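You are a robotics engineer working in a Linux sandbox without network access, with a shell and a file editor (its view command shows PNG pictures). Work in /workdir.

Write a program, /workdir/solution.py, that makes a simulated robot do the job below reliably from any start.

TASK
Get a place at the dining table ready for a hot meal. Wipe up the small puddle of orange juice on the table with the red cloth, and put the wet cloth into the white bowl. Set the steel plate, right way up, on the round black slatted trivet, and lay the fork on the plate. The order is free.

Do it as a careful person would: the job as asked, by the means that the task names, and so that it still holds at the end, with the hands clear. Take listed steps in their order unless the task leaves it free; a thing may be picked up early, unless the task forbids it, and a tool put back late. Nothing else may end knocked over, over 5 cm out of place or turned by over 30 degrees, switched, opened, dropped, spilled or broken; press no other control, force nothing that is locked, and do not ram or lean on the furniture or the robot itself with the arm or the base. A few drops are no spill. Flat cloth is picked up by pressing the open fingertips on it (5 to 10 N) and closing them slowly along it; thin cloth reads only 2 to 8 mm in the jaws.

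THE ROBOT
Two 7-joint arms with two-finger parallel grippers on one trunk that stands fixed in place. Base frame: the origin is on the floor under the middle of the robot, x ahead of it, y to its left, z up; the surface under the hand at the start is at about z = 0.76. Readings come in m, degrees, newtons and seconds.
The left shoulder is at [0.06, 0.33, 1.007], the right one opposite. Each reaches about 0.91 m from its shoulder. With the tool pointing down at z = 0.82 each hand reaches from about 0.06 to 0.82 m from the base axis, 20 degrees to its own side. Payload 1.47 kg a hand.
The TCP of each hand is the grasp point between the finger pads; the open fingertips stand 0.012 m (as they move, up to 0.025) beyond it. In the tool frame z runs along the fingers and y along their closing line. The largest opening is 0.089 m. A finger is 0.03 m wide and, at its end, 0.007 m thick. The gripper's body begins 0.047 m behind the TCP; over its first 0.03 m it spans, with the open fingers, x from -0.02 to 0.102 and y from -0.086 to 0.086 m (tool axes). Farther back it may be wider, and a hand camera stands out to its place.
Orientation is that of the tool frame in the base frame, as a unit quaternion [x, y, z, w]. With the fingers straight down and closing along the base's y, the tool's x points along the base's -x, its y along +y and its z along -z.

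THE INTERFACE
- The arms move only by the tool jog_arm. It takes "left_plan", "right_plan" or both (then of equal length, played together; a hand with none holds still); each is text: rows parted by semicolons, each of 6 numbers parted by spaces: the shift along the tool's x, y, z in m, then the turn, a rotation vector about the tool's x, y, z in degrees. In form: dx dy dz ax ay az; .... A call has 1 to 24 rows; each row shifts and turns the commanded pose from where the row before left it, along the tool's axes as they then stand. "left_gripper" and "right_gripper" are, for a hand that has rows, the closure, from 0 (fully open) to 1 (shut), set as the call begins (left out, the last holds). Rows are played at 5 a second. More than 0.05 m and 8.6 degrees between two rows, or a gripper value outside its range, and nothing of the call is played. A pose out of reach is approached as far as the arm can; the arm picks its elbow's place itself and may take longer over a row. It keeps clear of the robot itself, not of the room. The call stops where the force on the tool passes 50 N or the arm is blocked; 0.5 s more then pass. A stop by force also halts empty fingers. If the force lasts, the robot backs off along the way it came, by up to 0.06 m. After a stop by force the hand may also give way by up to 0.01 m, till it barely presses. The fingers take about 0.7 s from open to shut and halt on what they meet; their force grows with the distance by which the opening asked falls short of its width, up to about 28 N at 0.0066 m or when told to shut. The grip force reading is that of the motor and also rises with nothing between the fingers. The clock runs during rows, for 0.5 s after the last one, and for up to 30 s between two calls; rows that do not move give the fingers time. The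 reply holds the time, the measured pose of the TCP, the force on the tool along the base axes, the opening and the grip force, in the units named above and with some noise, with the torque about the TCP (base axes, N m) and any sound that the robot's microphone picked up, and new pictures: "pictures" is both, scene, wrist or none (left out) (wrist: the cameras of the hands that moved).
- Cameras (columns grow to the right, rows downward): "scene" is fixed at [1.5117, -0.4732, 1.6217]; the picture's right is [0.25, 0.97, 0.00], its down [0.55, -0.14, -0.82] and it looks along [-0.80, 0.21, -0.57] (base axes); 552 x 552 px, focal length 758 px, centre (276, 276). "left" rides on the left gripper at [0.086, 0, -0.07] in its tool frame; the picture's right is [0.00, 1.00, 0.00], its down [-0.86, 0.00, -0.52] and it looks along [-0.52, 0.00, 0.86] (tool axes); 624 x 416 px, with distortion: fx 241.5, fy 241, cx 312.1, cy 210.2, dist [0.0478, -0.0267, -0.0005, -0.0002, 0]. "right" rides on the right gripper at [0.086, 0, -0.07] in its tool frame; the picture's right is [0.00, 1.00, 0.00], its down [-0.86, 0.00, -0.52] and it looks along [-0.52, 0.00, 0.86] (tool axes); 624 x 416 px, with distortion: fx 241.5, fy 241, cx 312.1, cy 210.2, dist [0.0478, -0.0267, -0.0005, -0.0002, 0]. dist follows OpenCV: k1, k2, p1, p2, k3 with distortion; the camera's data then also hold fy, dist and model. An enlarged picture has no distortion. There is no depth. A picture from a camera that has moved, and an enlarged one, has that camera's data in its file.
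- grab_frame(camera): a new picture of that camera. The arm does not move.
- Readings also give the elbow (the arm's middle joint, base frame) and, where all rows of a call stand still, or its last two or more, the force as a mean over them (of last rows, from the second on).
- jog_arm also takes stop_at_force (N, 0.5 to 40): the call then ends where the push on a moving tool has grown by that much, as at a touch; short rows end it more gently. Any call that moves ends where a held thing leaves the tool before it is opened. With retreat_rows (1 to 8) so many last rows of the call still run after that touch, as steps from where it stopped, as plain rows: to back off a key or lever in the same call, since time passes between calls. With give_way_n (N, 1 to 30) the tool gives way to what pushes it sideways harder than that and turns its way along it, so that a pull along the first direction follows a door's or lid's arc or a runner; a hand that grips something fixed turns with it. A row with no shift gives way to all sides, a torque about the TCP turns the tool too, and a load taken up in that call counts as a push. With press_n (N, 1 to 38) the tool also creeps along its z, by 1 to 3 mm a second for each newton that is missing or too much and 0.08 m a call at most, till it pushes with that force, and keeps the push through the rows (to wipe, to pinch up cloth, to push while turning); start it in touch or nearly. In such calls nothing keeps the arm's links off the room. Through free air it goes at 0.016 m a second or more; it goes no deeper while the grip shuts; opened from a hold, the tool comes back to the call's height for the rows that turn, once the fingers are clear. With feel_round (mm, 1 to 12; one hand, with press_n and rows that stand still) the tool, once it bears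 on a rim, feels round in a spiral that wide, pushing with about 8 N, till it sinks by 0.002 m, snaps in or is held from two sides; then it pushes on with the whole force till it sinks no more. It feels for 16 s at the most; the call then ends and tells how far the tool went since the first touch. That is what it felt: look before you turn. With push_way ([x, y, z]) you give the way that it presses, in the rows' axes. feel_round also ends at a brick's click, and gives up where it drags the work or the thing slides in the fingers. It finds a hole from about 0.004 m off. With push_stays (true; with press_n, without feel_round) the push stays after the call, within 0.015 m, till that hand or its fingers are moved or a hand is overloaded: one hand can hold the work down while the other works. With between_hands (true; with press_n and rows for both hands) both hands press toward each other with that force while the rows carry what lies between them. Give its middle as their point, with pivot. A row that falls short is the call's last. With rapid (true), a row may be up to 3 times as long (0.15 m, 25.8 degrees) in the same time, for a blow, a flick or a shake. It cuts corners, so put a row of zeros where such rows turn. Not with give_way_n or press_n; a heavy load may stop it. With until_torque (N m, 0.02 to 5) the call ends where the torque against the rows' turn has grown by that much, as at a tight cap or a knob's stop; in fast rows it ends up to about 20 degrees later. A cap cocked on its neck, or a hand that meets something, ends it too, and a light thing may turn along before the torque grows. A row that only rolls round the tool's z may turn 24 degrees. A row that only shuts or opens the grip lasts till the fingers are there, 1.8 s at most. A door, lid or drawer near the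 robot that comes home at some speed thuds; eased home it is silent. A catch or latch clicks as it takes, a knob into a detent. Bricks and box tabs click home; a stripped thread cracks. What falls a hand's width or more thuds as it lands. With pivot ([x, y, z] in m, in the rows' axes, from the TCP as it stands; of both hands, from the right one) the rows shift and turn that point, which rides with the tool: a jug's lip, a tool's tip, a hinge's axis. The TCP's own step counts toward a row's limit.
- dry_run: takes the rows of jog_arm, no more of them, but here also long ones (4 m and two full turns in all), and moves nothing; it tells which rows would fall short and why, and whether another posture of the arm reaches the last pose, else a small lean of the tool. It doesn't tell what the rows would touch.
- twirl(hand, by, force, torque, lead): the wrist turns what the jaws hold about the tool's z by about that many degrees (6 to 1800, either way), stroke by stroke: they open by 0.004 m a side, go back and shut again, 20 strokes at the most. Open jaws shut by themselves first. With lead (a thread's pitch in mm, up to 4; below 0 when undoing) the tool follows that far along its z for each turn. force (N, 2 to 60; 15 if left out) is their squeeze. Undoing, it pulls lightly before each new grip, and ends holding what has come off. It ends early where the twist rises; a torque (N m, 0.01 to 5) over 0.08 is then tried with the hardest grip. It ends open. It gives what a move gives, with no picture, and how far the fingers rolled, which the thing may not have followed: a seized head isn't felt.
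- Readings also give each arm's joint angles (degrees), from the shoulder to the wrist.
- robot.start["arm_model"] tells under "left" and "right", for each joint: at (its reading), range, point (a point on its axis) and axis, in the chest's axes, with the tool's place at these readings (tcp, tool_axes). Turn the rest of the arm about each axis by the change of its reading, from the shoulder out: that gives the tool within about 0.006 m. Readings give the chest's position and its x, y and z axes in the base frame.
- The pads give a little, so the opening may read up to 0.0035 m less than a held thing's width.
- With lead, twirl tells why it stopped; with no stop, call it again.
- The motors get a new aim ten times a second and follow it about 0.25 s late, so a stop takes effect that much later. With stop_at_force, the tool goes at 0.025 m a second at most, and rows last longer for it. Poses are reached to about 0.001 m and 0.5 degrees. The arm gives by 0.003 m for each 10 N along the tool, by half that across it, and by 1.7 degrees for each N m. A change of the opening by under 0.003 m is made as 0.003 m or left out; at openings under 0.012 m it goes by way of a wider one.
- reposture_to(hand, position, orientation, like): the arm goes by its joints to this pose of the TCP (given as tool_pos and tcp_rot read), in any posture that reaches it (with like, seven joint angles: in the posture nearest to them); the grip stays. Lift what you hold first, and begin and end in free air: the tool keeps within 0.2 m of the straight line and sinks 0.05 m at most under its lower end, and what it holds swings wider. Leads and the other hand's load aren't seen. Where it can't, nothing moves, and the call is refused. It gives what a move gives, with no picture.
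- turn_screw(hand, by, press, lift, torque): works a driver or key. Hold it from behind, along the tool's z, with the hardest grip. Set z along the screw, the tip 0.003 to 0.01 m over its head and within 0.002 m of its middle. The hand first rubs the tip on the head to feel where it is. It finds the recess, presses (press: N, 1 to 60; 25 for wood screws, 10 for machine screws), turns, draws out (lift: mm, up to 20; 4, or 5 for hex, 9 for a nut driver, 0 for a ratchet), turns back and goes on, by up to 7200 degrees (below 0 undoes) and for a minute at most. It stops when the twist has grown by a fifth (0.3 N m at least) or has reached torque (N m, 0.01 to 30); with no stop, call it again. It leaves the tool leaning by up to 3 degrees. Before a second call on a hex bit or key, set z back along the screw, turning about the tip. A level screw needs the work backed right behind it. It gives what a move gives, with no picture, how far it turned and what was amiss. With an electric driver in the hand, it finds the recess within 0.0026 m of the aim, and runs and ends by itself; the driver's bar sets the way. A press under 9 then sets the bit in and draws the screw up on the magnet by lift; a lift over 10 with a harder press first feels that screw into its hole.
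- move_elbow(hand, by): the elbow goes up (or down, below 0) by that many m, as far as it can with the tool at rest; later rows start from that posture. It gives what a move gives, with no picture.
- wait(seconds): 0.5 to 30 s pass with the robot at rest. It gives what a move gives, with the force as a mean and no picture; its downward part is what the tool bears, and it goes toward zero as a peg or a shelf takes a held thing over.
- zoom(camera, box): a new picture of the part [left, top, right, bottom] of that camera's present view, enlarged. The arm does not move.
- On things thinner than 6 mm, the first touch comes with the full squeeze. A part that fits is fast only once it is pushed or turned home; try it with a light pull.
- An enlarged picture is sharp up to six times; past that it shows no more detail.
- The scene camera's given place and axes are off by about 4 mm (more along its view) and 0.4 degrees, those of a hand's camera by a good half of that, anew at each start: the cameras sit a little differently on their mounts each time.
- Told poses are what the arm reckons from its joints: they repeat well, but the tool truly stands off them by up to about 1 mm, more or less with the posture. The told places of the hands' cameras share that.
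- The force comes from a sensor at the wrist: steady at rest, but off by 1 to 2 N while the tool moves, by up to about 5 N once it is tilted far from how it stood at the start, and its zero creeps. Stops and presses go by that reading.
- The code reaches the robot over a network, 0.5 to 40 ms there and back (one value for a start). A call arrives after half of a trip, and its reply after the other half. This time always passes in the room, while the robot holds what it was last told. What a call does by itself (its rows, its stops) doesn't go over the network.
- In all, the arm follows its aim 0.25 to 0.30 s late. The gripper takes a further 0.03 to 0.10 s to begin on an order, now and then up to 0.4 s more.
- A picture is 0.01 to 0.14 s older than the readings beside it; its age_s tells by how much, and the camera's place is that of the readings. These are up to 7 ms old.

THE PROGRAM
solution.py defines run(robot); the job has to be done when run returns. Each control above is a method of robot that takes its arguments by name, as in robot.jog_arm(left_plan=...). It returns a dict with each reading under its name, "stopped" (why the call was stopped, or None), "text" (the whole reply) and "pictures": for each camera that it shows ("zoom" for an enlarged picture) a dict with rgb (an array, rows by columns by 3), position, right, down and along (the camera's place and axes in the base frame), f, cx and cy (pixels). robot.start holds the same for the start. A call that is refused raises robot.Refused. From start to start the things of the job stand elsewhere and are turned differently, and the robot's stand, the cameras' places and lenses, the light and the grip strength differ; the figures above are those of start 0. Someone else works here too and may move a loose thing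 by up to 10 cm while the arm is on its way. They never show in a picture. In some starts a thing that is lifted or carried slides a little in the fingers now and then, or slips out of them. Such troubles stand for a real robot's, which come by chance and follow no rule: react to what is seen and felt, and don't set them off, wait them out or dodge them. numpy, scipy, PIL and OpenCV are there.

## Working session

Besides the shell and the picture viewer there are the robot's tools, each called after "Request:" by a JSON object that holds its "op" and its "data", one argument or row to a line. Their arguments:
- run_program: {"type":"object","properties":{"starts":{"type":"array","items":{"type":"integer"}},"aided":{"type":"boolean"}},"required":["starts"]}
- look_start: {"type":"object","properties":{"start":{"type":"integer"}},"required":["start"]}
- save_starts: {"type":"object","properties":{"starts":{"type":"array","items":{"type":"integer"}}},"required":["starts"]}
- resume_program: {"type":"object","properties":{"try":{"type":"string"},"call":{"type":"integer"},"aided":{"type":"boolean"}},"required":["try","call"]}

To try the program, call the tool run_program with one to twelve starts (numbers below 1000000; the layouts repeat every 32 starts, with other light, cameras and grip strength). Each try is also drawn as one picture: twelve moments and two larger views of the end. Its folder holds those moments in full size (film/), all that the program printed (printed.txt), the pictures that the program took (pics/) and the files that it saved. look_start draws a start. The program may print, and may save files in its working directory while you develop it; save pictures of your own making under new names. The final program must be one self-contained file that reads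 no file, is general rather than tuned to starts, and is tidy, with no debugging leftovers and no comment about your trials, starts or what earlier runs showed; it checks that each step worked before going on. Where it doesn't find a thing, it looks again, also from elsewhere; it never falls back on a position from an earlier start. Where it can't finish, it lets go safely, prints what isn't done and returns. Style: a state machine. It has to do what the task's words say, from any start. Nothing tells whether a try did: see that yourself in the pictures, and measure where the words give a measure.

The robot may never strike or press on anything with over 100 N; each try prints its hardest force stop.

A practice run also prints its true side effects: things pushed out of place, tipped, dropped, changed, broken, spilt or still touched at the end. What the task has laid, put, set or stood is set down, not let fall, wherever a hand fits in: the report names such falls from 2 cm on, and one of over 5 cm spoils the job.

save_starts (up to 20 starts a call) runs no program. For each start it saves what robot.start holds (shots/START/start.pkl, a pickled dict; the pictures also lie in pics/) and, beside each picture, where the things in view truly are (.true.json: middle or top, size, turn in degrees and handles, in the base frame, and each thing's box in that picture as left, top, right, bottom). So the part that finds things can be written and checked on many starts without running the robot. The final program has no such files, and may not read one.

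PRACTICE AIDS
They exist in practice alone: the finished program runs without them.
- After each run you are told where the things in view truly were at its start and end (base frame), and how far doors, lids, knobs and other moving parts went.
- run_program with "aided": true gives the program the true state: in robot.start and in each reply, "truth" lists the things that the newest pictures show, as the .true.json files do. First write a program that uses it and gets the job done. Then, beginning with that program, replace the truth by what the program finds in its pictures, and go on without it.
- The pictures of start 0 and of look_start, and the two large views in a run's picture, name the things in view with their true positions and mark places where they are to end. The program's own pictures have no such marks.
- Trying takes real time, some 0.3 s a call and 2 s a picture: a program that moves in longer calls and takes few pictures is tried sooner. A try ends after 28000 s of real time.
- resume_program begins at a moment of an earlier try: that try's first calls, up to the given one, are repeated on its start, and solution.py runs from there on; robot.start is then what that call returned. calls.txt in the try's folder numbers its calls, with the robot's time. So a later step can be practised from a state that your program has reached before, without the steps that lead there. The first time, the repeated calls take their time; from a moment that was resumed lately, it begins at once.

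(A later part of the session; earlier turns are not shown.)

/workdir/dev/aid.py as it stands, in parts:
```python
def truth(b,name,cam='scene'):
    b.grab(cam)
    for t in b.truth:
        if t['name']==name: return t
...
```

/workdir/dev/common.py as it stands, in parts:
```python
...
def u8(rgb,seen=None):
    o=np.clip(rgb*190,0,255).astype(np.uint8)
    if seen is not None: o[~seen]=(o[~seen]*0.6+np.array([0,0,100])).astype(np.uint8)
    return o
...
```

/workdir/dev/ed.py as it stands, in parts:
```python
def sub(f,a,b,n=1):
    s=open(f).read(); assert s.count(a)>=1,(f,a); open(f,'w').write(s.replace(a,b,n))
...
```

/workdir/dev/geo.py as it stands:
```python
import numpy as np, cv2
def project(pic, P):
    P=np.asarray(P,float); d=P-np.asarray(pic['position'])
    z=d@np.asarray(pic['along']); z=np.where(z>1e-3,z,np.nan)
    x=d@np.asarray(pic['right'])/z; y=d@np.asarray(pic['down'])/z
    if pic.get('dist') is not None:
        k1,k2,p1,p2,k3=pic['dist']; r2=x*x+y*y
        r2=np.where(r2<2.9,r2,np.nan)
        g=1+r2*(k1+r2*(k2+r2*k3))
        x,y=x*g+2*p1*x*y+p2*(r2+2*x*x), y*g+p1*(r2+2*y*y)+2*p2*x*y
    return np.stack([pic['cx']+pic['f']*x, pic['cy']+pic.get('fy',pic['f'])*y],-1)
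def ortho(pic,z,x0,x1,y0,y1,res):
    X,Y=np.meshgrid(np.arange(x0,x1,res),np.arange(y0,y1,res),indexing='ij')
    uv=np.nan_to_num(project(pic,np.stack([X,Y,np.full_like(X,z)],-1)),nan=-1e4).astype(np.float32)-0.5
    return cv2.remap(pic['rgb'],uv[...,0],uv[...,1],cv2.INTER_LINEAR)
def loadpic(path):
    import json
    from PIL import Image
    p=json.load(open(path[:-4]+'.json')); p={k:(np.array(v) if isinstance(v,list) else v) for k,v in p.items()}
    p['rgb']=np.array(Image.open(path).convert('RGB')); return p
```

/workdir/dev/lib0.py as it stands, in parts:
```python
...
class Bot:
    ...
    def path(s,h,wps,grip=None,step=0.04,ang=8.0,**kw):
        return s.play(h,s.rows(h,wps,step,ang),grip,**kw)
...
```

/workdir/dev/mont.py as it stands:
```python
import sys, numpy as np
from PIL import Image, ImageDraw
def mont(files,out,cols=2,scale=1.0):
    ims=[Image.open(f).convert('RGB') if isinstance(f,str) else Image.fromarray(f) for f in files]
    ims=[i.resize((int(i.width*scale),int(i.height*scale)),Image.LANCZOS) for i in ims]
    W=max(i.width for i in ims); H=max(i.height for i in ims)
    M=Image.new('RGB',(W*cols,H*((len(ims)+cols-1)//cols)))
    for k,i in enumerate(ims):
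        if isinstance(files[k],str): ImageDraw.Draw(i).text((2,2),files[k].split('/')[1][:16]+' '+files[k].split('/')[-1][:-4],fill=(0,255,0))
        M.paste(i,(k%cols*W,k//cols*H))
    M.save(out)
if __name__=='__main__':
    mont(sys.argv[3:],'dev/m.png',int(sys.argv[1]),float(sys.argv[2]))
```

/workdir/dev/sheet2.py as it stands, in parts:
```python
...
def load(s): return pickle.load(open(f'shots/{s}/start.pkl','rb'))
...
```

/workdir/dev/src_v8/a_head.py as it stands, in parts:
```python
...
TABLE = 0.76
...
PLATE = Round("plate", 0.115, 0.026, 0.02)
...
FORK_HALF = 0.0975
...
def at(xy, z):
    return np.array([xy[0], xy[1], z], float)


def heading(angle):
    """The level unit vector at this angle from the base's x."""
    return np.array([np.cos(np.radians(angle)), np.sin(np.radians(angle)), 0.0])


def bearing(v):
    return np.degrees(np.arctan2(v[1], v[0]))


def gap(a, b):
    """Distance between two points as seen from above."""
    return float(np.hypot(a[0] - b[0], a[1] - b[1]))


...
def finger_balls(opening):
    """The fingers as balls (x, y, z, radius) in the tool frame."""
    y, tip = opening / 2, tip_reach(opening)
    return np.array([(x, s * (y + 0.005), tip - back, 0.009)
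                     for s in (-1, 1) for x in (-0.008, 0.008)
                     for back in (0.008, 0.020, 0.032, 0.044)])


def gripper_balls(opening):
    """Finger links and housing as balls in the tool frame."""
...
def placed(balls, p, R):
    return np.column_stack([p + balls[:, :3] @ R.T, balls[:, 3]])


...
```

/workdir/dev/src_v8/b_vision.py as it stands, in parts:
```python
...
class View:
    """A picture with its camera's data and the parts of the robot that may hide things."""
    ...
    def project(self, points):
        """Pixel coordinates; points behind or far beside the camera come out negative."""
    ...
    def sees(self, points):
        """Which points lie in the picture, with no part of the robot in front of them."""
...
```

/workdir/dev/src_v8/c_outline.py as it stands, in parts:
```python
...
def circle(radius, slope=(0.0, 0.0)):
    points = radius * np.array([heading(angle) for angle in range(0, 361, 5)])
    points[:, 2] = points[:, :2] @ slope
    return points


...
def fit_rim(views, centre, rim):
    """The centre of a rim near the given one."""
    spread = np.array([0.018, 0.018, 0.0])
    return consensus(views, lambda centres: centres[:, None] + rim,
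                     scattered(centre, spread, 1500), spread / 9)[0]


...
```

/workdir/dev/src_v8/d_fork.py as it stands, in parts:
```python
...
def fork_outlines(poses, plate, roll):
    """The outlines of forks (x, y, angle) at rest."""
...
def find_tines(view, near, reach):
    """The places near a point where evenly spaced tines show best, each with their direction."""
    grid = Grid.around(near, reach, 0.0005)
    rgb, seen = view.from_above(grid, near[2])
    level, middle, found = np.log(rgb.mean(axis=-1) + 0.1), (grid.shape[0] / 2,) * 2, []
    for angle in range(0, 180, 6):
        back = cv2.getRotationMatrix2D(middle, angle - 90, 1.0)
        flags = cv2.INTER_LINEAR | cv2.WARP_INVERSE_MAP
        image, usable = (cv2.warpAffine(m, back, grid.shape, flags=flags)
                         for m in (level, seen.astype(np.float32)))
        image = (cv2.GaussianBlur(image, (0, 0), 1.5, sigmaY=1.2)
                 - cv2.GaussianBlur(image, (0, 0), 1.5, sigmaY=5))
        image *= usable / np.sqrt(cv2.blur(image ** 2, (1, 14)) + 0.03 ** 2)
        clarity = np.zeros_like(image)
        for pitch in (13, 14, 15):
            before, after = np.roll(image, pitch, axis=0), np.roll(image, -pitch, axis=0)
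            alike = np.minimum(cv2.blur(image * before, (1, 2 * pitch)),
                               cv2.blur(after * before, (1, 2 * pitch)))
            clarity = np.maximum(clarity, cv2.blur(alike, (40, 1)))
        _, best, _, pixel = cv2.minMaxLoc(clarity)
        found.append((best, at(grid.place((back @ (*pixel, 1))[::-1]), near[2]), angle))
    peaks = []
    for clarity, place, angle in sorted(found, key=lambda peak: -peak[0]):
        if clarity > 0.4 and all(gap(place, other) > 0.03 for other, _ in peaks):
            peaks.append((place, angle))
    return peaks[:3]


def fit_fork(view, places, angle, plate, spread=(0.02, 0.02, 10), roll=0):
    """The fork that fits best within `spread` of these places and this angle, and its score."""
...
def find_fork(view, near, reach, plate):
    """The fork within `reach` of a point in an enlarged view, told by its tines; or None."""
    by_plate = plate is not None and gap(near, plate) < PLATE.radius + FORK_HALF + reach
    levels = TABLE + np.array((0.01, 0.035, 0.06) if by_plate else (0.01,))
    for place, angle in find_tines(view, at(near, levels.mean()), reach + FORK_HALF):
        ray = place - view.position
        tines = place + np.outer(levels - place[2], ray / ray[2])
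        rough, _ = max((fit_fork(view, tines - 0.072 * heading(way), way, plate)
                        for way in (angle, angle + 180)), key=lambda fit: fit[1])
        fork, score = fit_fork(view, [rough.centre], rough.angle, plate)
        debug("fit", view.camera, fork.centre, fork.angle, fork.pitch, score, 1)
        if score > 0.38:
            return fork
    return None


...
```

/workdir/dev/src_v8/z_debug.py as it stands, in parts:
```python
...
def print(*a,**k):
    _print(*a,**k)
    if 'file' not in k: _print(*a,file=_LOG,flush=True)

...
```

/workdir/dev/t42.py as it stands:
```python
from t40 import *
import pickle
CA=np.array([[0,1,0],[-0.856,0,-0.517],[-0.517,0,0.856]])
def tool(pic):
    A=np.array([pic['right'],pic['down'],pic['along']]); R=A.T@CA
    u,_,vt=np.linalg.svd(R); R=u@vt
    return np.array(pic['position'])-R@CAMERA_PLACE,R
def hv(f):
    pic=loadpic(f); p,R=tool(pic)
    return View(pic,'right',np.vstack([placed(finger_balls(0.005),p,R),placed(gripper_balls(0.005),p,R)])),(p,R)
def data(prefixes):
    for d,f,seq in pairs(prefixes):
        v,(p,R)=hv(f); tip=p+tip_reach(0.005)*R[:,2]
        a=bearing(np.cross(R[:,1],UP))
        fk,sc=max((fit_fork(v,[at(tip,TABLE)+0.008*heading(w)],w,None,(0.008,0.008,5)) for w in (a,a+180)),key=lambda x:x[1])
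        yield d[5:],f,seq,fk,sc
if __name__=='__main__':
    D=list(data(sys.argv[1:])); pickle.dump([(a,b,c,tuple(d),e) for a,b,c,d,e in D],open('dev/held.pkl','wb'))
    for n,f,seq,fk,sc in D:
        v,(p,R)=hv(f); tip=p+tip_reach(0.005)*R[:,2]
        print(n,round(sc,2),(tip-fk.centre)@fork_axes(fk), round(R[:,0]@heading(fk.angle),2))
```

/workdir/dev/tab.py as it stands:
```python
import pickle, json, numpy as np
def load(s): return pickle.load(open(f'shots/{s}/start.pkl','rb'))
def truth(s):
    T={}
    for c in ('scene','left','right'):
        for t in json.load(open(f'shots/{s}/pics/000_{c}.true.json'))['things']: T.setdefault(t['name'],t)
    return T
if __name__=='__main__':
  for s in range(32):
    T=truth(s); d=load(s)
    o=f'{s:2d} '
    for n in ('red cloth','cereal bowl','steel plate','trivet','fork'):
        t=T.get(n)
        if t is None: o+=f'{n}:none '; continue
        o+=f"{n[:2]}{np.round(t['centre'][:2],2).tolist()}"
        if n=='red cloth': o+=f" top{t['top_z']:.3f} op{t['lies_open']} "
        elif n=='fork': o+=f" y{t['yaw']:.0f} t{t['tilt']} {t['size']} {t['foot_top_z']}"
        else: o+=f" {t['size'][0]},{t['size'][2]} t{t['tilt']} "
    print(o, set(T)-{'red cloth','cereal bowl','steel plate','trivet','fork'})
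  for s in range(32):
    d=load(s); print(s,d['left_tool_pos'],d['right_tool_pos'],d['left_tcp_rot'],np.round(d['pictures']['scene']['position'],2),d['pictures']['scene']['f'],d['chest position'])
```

View /workdir/dev/m2.png

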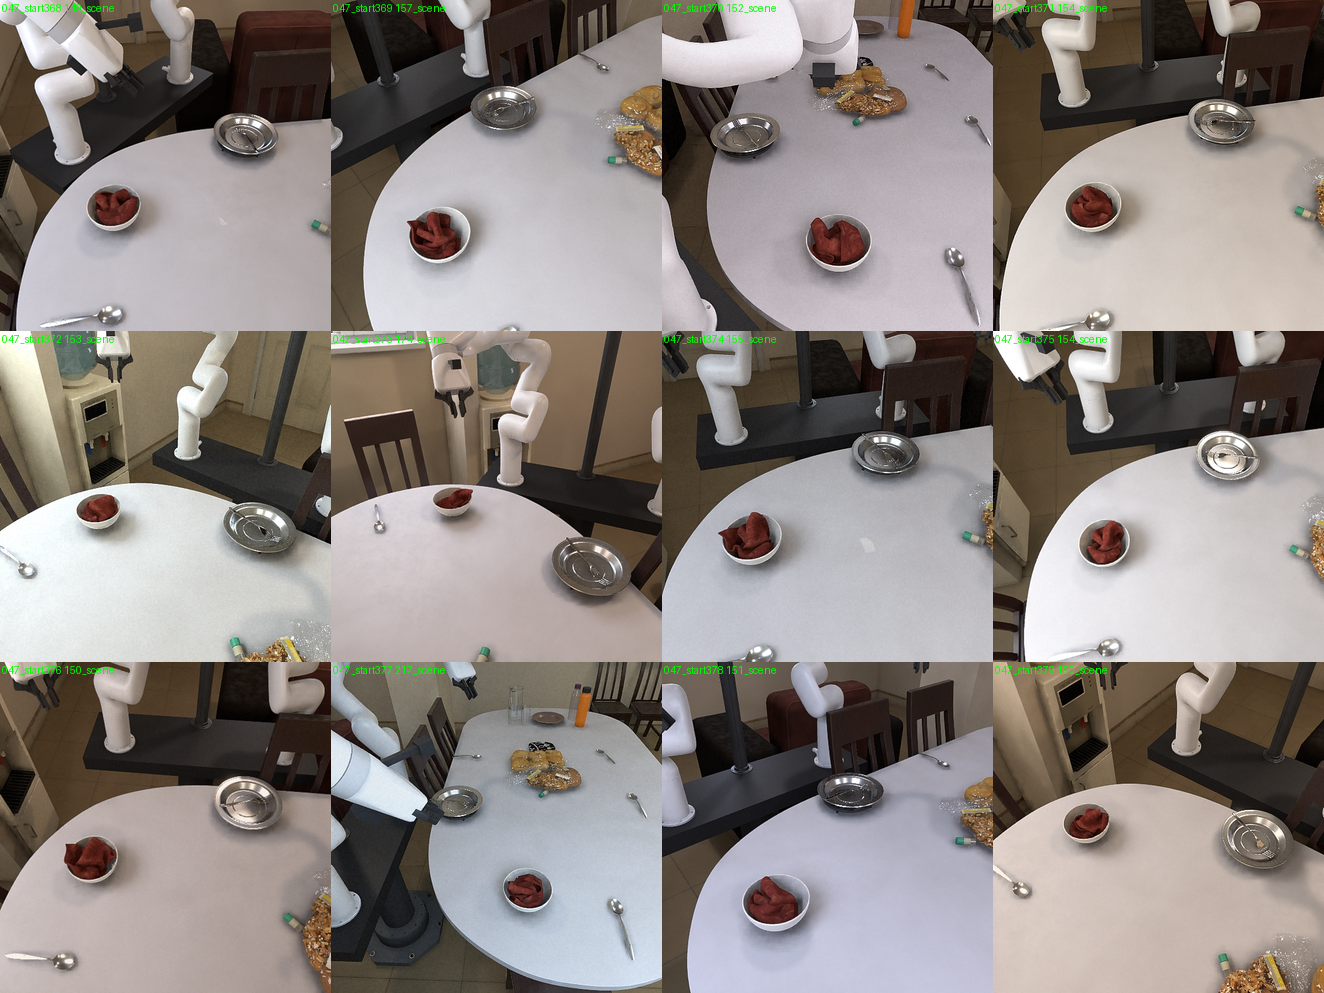

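View /workdir/dev/m.png

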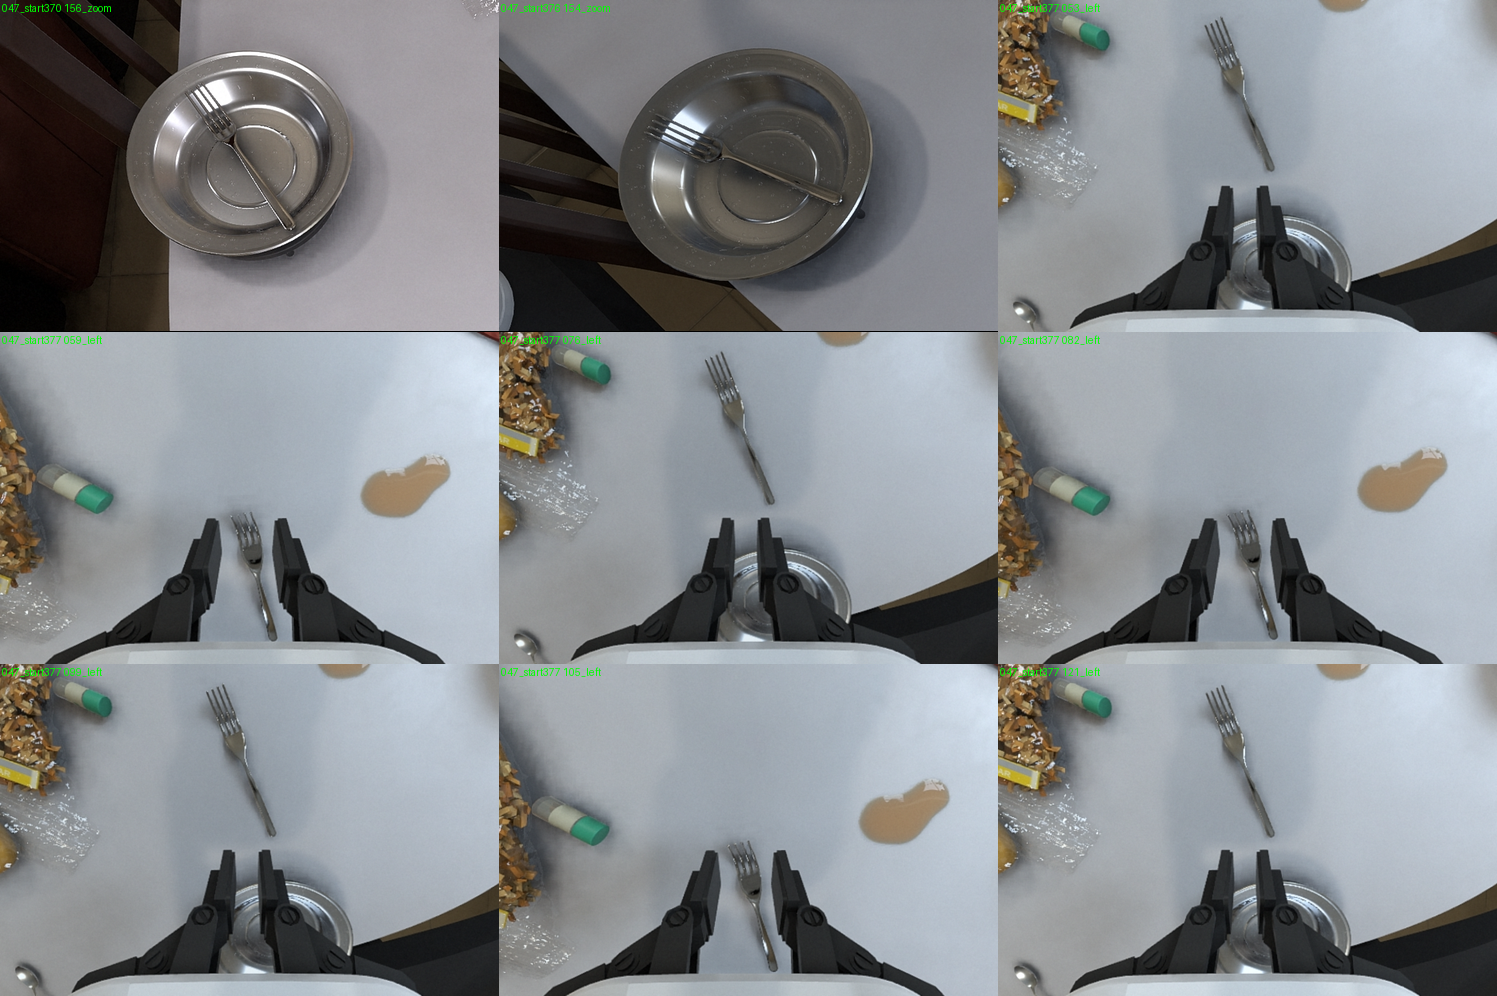

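```bash
cd /workdir && cat > dev/t48.py <<'EOF'
from t42 import *
import common
common.debug=lambda *a:print('   ',*a)
P='runs/047_start377/pics/'
pl=np.array([0.366,0.179,0.803]); ims=[]
for n in ('049','054','077','100','122','123'):
    v=View(loadpic(P+n+'_zoom.png'),'left',np.zeros((0,4))); near=np.array([0.619,0.135,0.76])
    print(n,v.position,find_tines(v,at(near,0.795),0.1+FORK_HALF))
    f=find_fork(v,near,0.1,pl); im=u8(v.rgb).copy()
    if f:
        for q in v.project(fork_outlines(np.array([[*f.centre[:2],f.angle]]),pl,0)[0]): cv2.circle(im,tuple(int(x) for x in q),1,(255,0,0),-1)
    ims.append(im)
mont(ims,'dev/m.png',3,0.8)
for n in ('059','082','105','126'): p,R=tool(loadpic(P+n+'_left.png')); print(n,p,bearing(R[:,0]))
EOF
python3 dev/t48.py; sed -n '/def viewpoint/,/^class Rig/p;/def look_closely/,$p' src/e_robot.py
```

```text
049 [ 0.443 -0.367  1.3  ] [(array([0.665, 0.108, 0.795]), 0)]
    fit left [0.614 0.137 0.76 ] 6.250011321328867 0.0 0.6431137835837449 1
054 [0.618 0.136 1.03 ] [(array([0.696, 0.14 , 0.795]), 162)]
    fit left [0.713 0.133 0.76 ] 171.4588152197494 0.0 0.4060113603842194 1
077 [0.619 0.134 1.031] [(array([0.696, 0.14 , 0.795]), 162), (array([0.421, 0.121, 0.795]), 0)]
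    fit left [0.716 0.13  0.76 ] 168.49153106236443 0.0 0.3852764256472876 1
100 [0.619 0.135 1.031] [(array([0.696, 0.14 , 0.795]), 162), (array([0.423, 0.121, 0.795]), 0)]
    fit left [0.712 0.132 0.76 ] 169.66985953083676 0.0 0.4085845658697556 1
122 [0.621 0.136 1.032] [(array([0.696, 0.14 , 0.795]), 162), (array([0.421, 0.122, 0.795]), 0)]
    fit left [0.716 0.133 0.76 ] 171.89645426131665 0.0 0.38758819092869473 1
123 [0.62  0.136 1.032] [(array([0.696, 0.14 , 0.795]), 162)]
    fit left [0.618 0.136 0.76 ] 362.9084488612663 0.0 0.6848419533692517 1
059 [0.716 0.133 0.857] -8.92689277547291
082 [0.715 0.132 0.857] -10.294880631305642
105 [0.713 0.131 0.857] -9.956447144316067
126 [0.609 0.132 0.857] 3.2017118533560485
    def viewpoint(self, target, distance):
        """A pose whose camera looks as steeply as it can at a point, clear of the fingers."""
        for lean in (14, 5, 24, -5, 34, -15, 44, 54):
            R = self.leaning(target, lean)
            p = target - distance * (R @ unit([-0.26, 0.0, 0.97])) - R @ CAMERA_PLACE
            q = self.posture(p, R)
            if q is None or self.model.margin(q) <= 25 or self.dead_ends_near([(p, R)]):
                continue
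            if self.aloft(p, R)[0] is not None:
                return p, R
        return None


class Rig:
    def look_closely(self, point, distance):
        """A view from right above a point by the nearer hand that can take one, or None."""
        for hand in sorted(self.hands.values(), key=lambda h: gap(h.model.shoulder, point)):
            pose = hand.viewpoint(point, distance)
            if pose is not None:
                hand.travel(*pose)
                return self.look(hand.side)
        return None

    def zoom(self, wide, point, reach):
        """An enlarged picture of what lies within `reach` of a point of the wide view."""
        half = max(reach / wide.pixel_size(point), 45.0)
        size = np.array(wide.rgb.shape[1::-1])
        half = min(half, size.min() / 2 - 1)
        middle = np.clip(wide.project(point), half, size - half)
        box = [int(v) for v in (*(middle - half), *(middle + half))]
        reply = self.call("zoom", camera=wide.camera, box=box)
        return self.view(reply["pictures"]["zoom"], wide.camera)
```

View /workdir/dev/m.png

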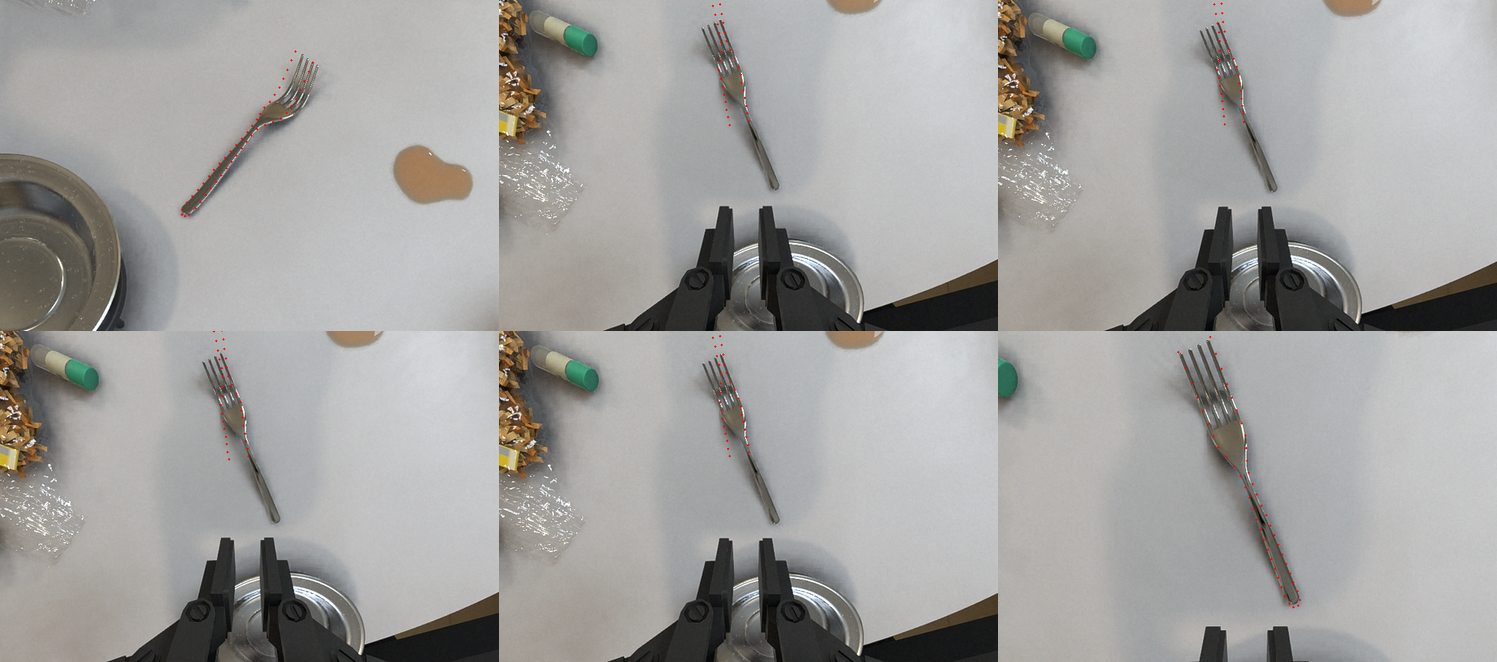

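```bash
cd /workdir && nproc && cat > dev/t49.py <<'EOF'
from t42 import *
import common, time
from multiprocessing import Pool
L=[]
common.debug=lambda *a:L.append(a)
def cases():
    for d in sorted(glob.glob('runs/0*')):
        if d[5:8] not in('016','017','018','023','027','033','042','043','044','045','046','047'): continue
        fs=sorted(glob.glob(d+'/pics/*.png'),key=lambda f:int(os.path.basename(f).split('_')[0]))
        num=[int(os.path.basename(f).split('_')[0]) for f in fs]; cam=[os.path.basename(f)[:-4].split('_')[1] for f in fs]
        t=truth(int(d[14:])%32); 
        for i in range(2,len(fs)):
            if cam[i]=='zoom' and cam[i-1] in('left','right') and num[i-2]<num[i-1]-1 and 40<num[i]<62:
                yield d[5:],'table',fs[i],t; break
        z=[f for f,c in zip(fs,cam) if c=='zoom']
        yield d[5:],'plate',z[-1],t
def one(c):
    n,kind,f,t=c
    v=View(loadpic(f),'left',np.zeros((0,4))); tv=np.array(t['trivet']['centre']); rough=at(tv,0.803)
    pl=fit_rim([v],rough,circle(PLATE.radius)) if kind=='plate' else rough
    near=at(t['fork']['centre'],TABLE) if kind=='table' else pl
    del L[:]; t0=time.process_time(); fk=find_fork(v,near,0.1,pl); dt=time.process_time()-t0
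    sc=[round(l[5],2) for l in L if l[0]=='fit']
    if fk is None: return n,kind,None,None,sc,dt
    return n,kind,round(gap(fk.centre,near)*1000),round((fk.angle-t['fork']['yaw']+180)%360-180) if kind=='table' else round(fk.angle)%360,sc,dt
if __name__=='__main__':
    with Pool(os.cpu_count()) as p: R=p.map(one,list(cases()))
    pickle.dump(R,open(sys.argv[1],'wb'))
    for kind in('table','plate'):
        r=[x for x in R if x[1]==kind]; ok=[x for x in r if x[2] is not None and x[2]<(12 if kind=='table' else 35) and (kind=='plate' or abs(x[3])<6)]
        print(kind,len(ok),'of',len(r),'scores',np.percentile([x[4][-1] for x in ok],[0,5,50]),'time',np.mean([x[5] for x in r]).round(2))
        for x in r:
            if x not in ok: print('   ',x[:5])
EOF
time python3 dev/t49.py dev/ff_old.pkl
```

```text
2
table 95 of 103 scores [0.45  0.517 0.63 ] time 1.19
    ('016_start197', 'table', 136, 163, [0.49])
    ('018_start217', 'table', None, None, [np.float64(0.36)])
    ('023_start273', 'table', 161, -162, [0.44])
    ('042_start345', 'table', None, None, [np.float64(0.37)])
    ('043_start357', 'table', 143, 162, [0.56])
    ('045_start357', 'table', 144, 161, [0.57])
    ('046_start357', 'table', 134, 161, [0.55])
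    ('047_start377', 'table', 94, 168, [np.float64(0.41)])
plate 105 of 110 scores [0.4   0.424 0.51 ] time 1.21
    ('017_start209', 'plate', None, None, [])
    ('017_start211', 'plate', 110, 151, [0.38])
    ('023_start273', 'plate', 37, 251, [0.62])
    ('027_start325', 'plate', None, None, [])
    ('033_start339', 'plate', 92, 260, [0.57])
real	2m18.567s
user	4m21.279s
sys	0m6.687s
```

```bash
cd /workdir && python3 - <<'EOF'
s=open('dev/t49.py').read()
s=s.replace("v=View(loadpic(f),'left',np.zeros((0,4)));","v=View(loadpic(f),'left',balls_for(f));")
s=s.replace("def one(c):","""def balls_for(f):
    pos=np.array(json.load(open(f[:-4]+'.json'))['position']); k=int(os.path.basename(f).split('_')[0])
    for j in range(k-1,k-10,-1):
        for cam in('left','right'):
            g=os.path.dirname(f)+f'/{j:03d}_{cam}.json'
            if os.path.exists(g):
                pic=json.load(open(g))
                if np.linalg.norm(np.array(pic['position'])-pos)<0.02:
                    p,R=tool(pic); return np.vstack([placed(finger_balls(0.021),p,R),placed(gripper_balls(0.021),p,R)])
    return np.zeros((0,4))
def one(c):""")
open('dev/t49.py','w').write(s)
EOF
export OMP_NUM_THREADS=1 OPENBLAS_NUM_THREADS=1; python3 dev/t49.py dev/ff_old.pkl; python3 - <<'EOF'
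exec(open('dev/ed.py').read())
sub('src/d_fork.py','for pitch in (13, 14, 15):','for pitch in range(12, 16):')
sub('src/d_fork.py','''        rough, _ = max((fit_fork(view, tines - 0.072 * heading(way), way, plate)
                        for way in (angle, angle + 180)), key=lambda fit: fit[1])
''','''        ways = [angle + flip + error for flip in (0, 180) for error in (0, -18, 18)]
        rough, _ = max((fit_fork(view, tines - 0.072 * heading(way), way, plate)
                        for way in ways), key=lambda fit: fit[1])
''')
EOF
python3 dev/t49.py dev/ff_new.pkl
```

```text
table 100 of 103 scores [0.45 0.51 0.63] time 1.03
    ('018_start217', 'table', None, None, [np.float64(0.36)])
    ('042_start345', 'table', None, None, [np.float64(0.37)])
    ('047_start377', 'table', 94, 168, [np.float64(0.41)])
plate 105 of 110 scores [0.4   0.424 0.51 ] time 1.05
    ('017_start209', 'plate', None, None, [])
    ('017_start211', 'plate', 110, 151, [0.38])
    ('023_start273', 'plate', 37, 251, [0.62])
    ('027_start325', 'plate', None, None, [])
    ('033_start339', 'plate', 92, 260, [0.57])
table 102 of 103 scores [0.45 0.51 0.63] time 1.42
    ('047_start371', 'table', 137, 167, [0.56])
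plate 105 of 110 scores [0.4   0.424 0.51 ] time 1.51
    ('017_start209', 'plate', None, None, [])
    ('017_start211', 'plate', 135, 175, [0.64])
    ('023_start273', 'plate', 37, 251, [0.62])
    ('027_start325', 'plate', None, None, [])
    ('033_start339', 'plate', 92, 260, [0.57])
```

```bash
cd /workdir && cat > dev/t50.py <<'EOF'
from t49 import *
ims=[]
for c in cases():
    if (c[0],c[1]) in (('047_start371','table'),('043_start357','table'),('017_start209','plate'),('027_start325','plate'),('017_start211','plate'),('023_start273','table')):
        n,kind,f,t=c; v=View(loadpic(f),'left',balls_for(f)); pl=at(t['trivet']['centre'],0.803); near=at(t['fork']['centre'],TABLE) if kind=='table' else pl
        print(n,find_tines(v,at(near,0.795),0.1+FORK_HALF))
        fk=find_fork(v,near,0.1,pl); im=u8(v.rgb).copy()
        if fk:
            o=fork_outlines(np.array([[*fk.centre[:2],fk.angle]]),pl,0)[0]
            for q,s in zip(v.project(o),v.sees(o)): cv2.circle(im,tuple(int(x) for x in q),1,(255,0,0) if s else (0,0,255),-1)
        cv2.putText(im,n,(5,15),0,0.5,(0,255,0),1); ims.append(im)
mont(ims,'dev/m.png',3,0.8)
EOF
python3 dev/t50.py
```

```text
017_start209 []
017_start211 [(array([0.419, 0.192, 0.795]), 150)]
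023_start273 [(array([0.751, 0.213, 0.795]), 144)]
027_start325 []
043_start357 [(array([ 0.465, -0.215,  0.795]), 36), (array([0.461, 0.026, 0.795]), 108)]
047_start371 [(array([0.649, 0.092, 0.795]), 174)]
```

View /workdir/dev/m.png

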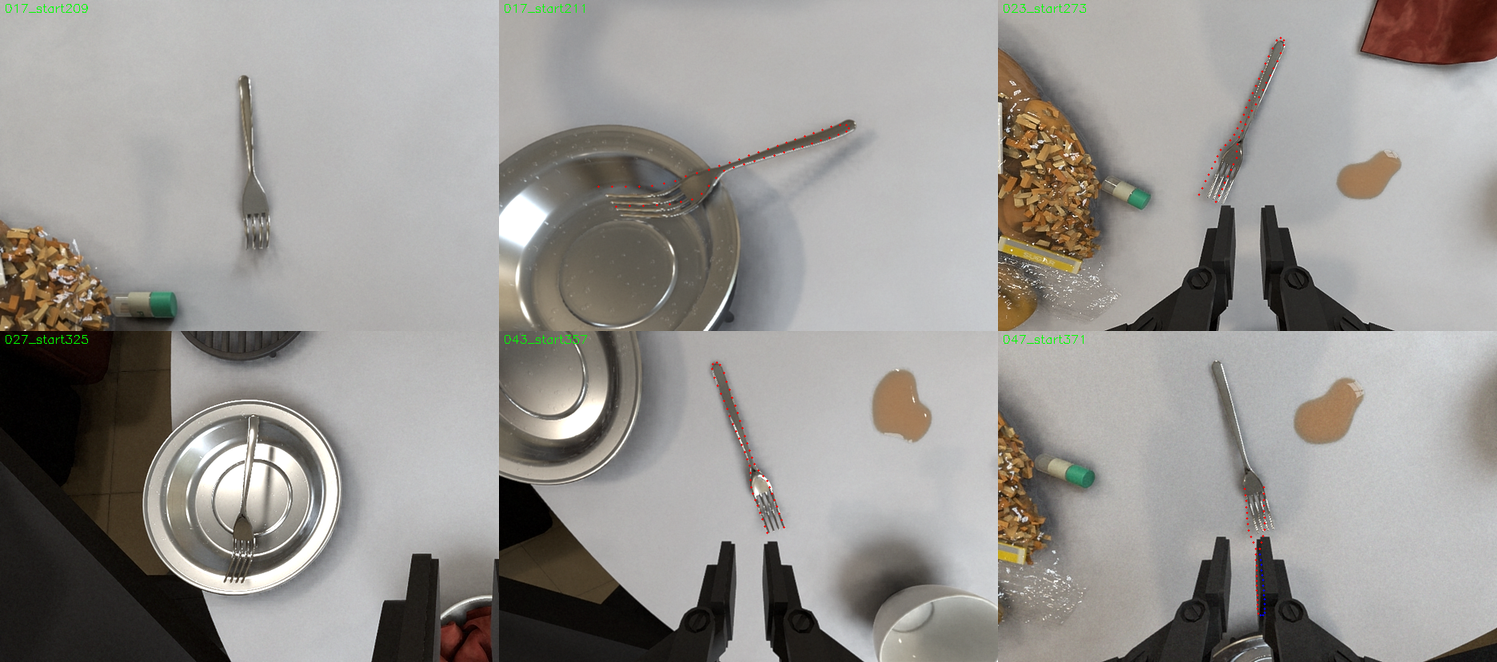

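```bash
cd /workdir && md5sum solution.py dev/final_4.py && diff -r src dev/src_v8; wc -l src/* solution.py; cat src/d_fork.py
```

```text
efc2c1e1ab7314a95f5c96668c7047da  solution.py
efc2c1e1ab7314a95f5c96668c7047da  dev/final_4.py
diff -r src/d_fork.py dev/src_v8/d_fork.py
96c96
<         for pitch in range(12, 16):
---
>         for pitch in (13, 14, 15):
128d127
<         ways = [angle + flip + error for flip in (0, 180) for error in (0, -18, 18)]
130c129
<                         for way in ways), key=lambda fit: fit[1])
---
>                         for way in (angle, angle + 180)), key=lambda fit: fit[1])
   209 src/a_head.py
   248 src/b_vision.py
   102 src/c_outline.py
   172 src/d_fork.py
   236 src/e_robot.py
   219 src/f_scene.py
   253 src/g_plan.py
   366 src/h_job.py
    28 src/z_debug.py
  1767 solution.py
  3600 total


# ---------------------------------------------------------------- finding the fork

# The point under its middle, where its tines point, how far they point upward, and how far
# it is rolled onto its side.
Fork = namedtuple("Fork", "centre angle pitch roll")


def find_sticks(view):
    """The centres of straight, narrow things on the bare table about as long as the fork."""
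    fine, grid = Grid(*WORK_AREA, 0.0015), Grid(*WORK_AREA, 0.003)
    rgb, seen = view.from_above(fine, TABLE + 0.006)
    ground = cv2.medianBlur(np.clip(rgb * 180, 0, 255).astype(np.uint8), 37) / 180.0
    contrast = np.abs(rgb - ground).max(axis=-1) / (ground.mean(axis=-1) + 0.05)
    usable = seen & is_table(ground)
    odd = usable * np.clip((contrast - 0.04) / 0.10, 0, 1)
    odd, usable = (cv2.resize(m.astype(np.float32), grid.shape[::-1], interpolation=cv2.INTER_AREA)
                   for m in (odd, usable))
    clutter = np.maximum(odd, 0.5 * (1 - usable))
    x, y = (np.indices((91, 91)) - 45) * grid.cell
    score = np.zeros(grid.shape)
    for c, s, _ in map(heading, range(0, 180, 5)):
        along, across = np.abs(c * x + s * y), np.abs(c * y - s * x)
        body = (along < FORK_HALF) * np.clip((0.0065 - across) / 0.003, 0, 1)
        halo = (along < 0.125) & (across < 0.030) & ((across > 0.018) | (along > 0.105))
        score = np.maximum(score, summed(odd, body / body.sum())
                           - summed(clutter, halo / halo.sum()))
    found = []
    while score.max() > 0.35 and len(found) < 3:
        found.append(at(grid.place(np.unravel_index(np.argmax(score), grid.shape)), TABLE))
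        score[grid.distance(found[-1]) < 0.1] = 0
    return found


def fork_bend(along):
    """How far the fork's face stands above the level that it lies on."""
    return np.interp(along, (-FORK_HALF, 0.015, 0.045, 0.065, FORK_HALF),
                     (0.004, 0.009, 0.003, 0.006, 0.020))


def fork_rest(poses, plate):
    """The height and slope at which forks (x, y, angle) come to rest on the table and plate."""
    along = np.linspace(-FORK_HALF, FORK_HALF, 20)
    flat = np.full(len(poses), TABLE), np.zeros(len(poses))
    if plate is None:
        return flat
    middles = (poses[:, :2] - plate[:2]) @ (1, 1j)
    radii = np.abs(middles[:, None] + along * np.exp(1j * np.radians(poses[:, 2:])))
    dish = plate[2] - np.interp(radii, (PLATE_FOOT, 0.097), (0.023, 0.0))
    props = np.where(radii < PLATE.radius, dish, TABLE) - fork_bend(along) + 0.004
    slopes = (props[:, 10:, None] - props[:, None, :10]) / (along[10:, None] - along[:10])
    heights = (props[:, None, :10] - slopes * along[:10]).reshape(len(poses), -1)
    bearing_pair = np.arange(len(poses)), heights.argmax(axis=1)
    propped = heights[bearing_pair], slopes.reshape(len(poses), -1)[bearing_pair]
    return np.where(radii.min(axis=1) < PLATE.radius - 0.015, propped, flat)


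def fork_axes(fork):
    return turn(UP, fork.angle) @ turn((0, -1, 0), fork.pitch)


def fork_shape(roll):
    """The outline of a fork that is rolled this far onto its side: along, across and up."""
    along = np.r_[np.linspace(FORK_HALF, 0.004 - FORK_HALF, 24), -FORK_HALF]
    width = np.interp(along, (-FORK_HALF, -0.092, -0.04, 0.012, 0.020, 0.040),
                      (0.002, 0.0055, 0.0045, 0.0025, 0.004, 0.011))
    along, across = np.r_[along, along[::-1]], np.r_[width, -width[::-1]]
    section = (across + 1j * (fork_bend(along) - 0.008)) * np.exp(1j * np.radians(roll))
    return along, section.real, 0.008 + section.imag


def fork_outlines(poses, plate, roll):
    """The outlines of forks (x, y, angle) at rest."""
    (along, across, up), (height, slope) = fork_shape(roll), fork_rest(poses, plate)
    side = (along + 1j * up) * np.exp(1j * np.arctan(slope))[:, None]
    top = (side.real + 1j * across) * np.exp(1j * np.radians(poses[:, 2:]))
    centres = np.column_stack([poses[:, :2], height])
    return centres[:, None] + np.dstack([top.real, top.imag, side.imag])


def find_tines(view, near, reach):
    """The places near a point where evenly spaced tines show best, each with their direction."""
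    grid = Grid.around(near, reach, 0.0005)
    rgb, seen = view.from_above(grid, near[2])
    level, middle, found = np.log(rgb.mean(axis=-1) + 0.1), (grid.shape[0] / 2,) * 2, []
    for angle in range(0, 180, 6):
        back = cv2.getRotationMatrix2D(middle, angle - 90, 1.0)
        flags = cv2.INTER_LINEAR | cv2.WARP_INVERSE_MAP
        image, usable = (cv2.warpAffine(m, back, grid.shape, flags=flags)
                         for m in (level, seen.astype(np.float32)))
        image = (cv2.GaussianBlur(image, (0, 0), 1.5, sigmaY=1.2)
                 - cv2.GaussianBlur(image, (0, 0), 1.5, sigmaY=5))
        image *= usable / np.sqrt(cv2.blur(image ** 2, (1, 14)) + 0.03 ** 2)
        clarity = np.zeros_like(image)
        for pitch in range(12, 16):
            before, after = np.roll(image, pitch, axis=0), np.roll(image, -pitch, axis=0)
            alike = np.minimum(cv2.blur(image * before, (1, 2 * pitch)),
                               cv2.blur(after * before, (1, 2 * pitch)))
            clarity = np.maximum(clarity, cv2.blur(alike, (40, 1)))
        _, best, _, pixel = cv2.minMaxLoc(clarity)
        found.append((best, at(grid.place((back @ (*pixel, 1))[::-1]), near[2]), angle))
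    peaks = []
    for clarity, place, angle in sorted(found, key=lambda peak: -peak[0]):
        if clarity > 0.4 and all(gap(place, other) > 0.03 for other, _ in peaks):
            peaks.append((place, angle))
    return peaks[:3]


def fit_fork(view, places, angle, plate, spread=(0.02, 0.02, 10), roll=0):
    """The fork that fits best within `spread` of these places and this angle, and its score."""
    trials = np.vstack([scattered(np.r_[p[:2], angle], np.array(spread), 3000) for p in places])
    pose, score = fit_outline(view, lambda poses: fork_outlines(poses, plate, roll),
                              trials, np.array([0.002, 0.002, 1.0]))
    (height,), (slope,) = fork_rest(pose[None], plate)
    seen = view.sees(fork_outlines(pose[None], plate, roll)).mean()
    return (Fork(at(pose, height), pose[2], np.degrees(np.arctan(slope)), roll),
            score * min(1.0, seen / 0.7))


def find_fork(view, near, reach, plate):
    """The fork within `reach` of a point in an enlarged view, told by its tines; or None."""
    by_plate = plate is not None and gap(near, plate) < PLATE.radius + FORK_HALF + reach
    levels = TABLE + np.array((0.01, 0.035, 0.06) if by_plate else (0.01,))
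    for place, angle in find_tines(view, at(near, levels.mean()), reach + FORK_HALF):
        ray = place - view.position
        tines = place + np.outer(levels - place[2], ray / ray[2])
        ways = [angle + flip + error for flip in (0, 180) for error in (0, -18, 18)]
        rough, _ = max((fit_fork(view, tines - 0.072 * heading(way), way, plate)
                        for way in ways), key=lambda fit: fit[1])
        fork, score = fit_fork(view, [rough.centre], rough.angle, plate)
        debug("fit", view.camera, fork.centre, fork.angle, fork.pitch, score, 1)
        if score > 0.38:
            return fork
    return None


def find_fork_on_side(view, near, plate):
    """A fork on its side, where its tines hide each other, right at a point; or None."""
    fork, score = max((fit_fork(view, [near] * 6, 0.0, plate, (0.03, 0.03, 180), roll)
                       for roll in (95, -95)), key=lambda fit: fit[1])
    debug("on side", view.camera, fork.centre, fork.angle, fork.pitch, score)
    return fork if score > 0.4 else None


def fork_lies_elsewhere(view, fork, most_tip=0):
    """Whether the widths seen along a fork's line show that it has slid along it or tipped."""
    axes, cell = fork_axes(fork), 0.0005
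    rows, columns = np.arange(-0.2, 0.2, cell), np.arange(-0.02, 0.02, cell)
    points = fork.centre + rows[:, None, None] * axes[:, 0] + columns[:, None] * axes[:, 1]
    level = ndimage.gaussian_filter(np.log(view.sample(points).mean(axis=-1) + 0.1), (3, 1))
    edges = np.abs(np.gradient(level, axis=1)) > 0.045
    inside = (edges.cumsum(axis=1) > 0) & (edges[:, ::-1].cumsum(axis=1) > 0)[:, ::-1]
    before_fingers = view.project(points[:, 0])[:, 1] < 0.6 * len(view.rgb)
    seen = view.sees(points[:, ::8]).all(axis=1) & before_fingers
    left, right = np.split(np.column_stack(fork_shape(fork.roll)), 2)
    eye, widths = (view.position - fork.centre) @ axes, np.abs(right[:, 1] - left[::-1, 1])

    def misfit(slide, tip):
        side = (right[:, 0] + slide + 1j * right[:, 2]) * np.exp(1j * np.radians(tip))
        gain = eye[2] / np.maximum(eye[2] - side.imag, 0.02)
        places = np.maximum.accumulate(eye[0] + gain * (side.real - eye[0]))
        expected = np.interp(rows, places, gain * widths + 0.002, 0, 0)
        return cell * np.minimum(np.abs(expected - cell * inside.sum(axis=1)), 0.005)[seen].sum()

    def least_misfit(slide, tip):
        return min(starmap(misfit, product(np.arange(-slide, slide, 0.0025),
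                                           range(-tip, tip + 1, 5))))

    near, anywhere = least_misfit(0.015, min(5, most_tip)), least_misfit(0.11, most_tip)
    debug("seat", near * 1e6, anywhere * 1e6, seen.sum())
    return near - anywhere > 12e-6
```

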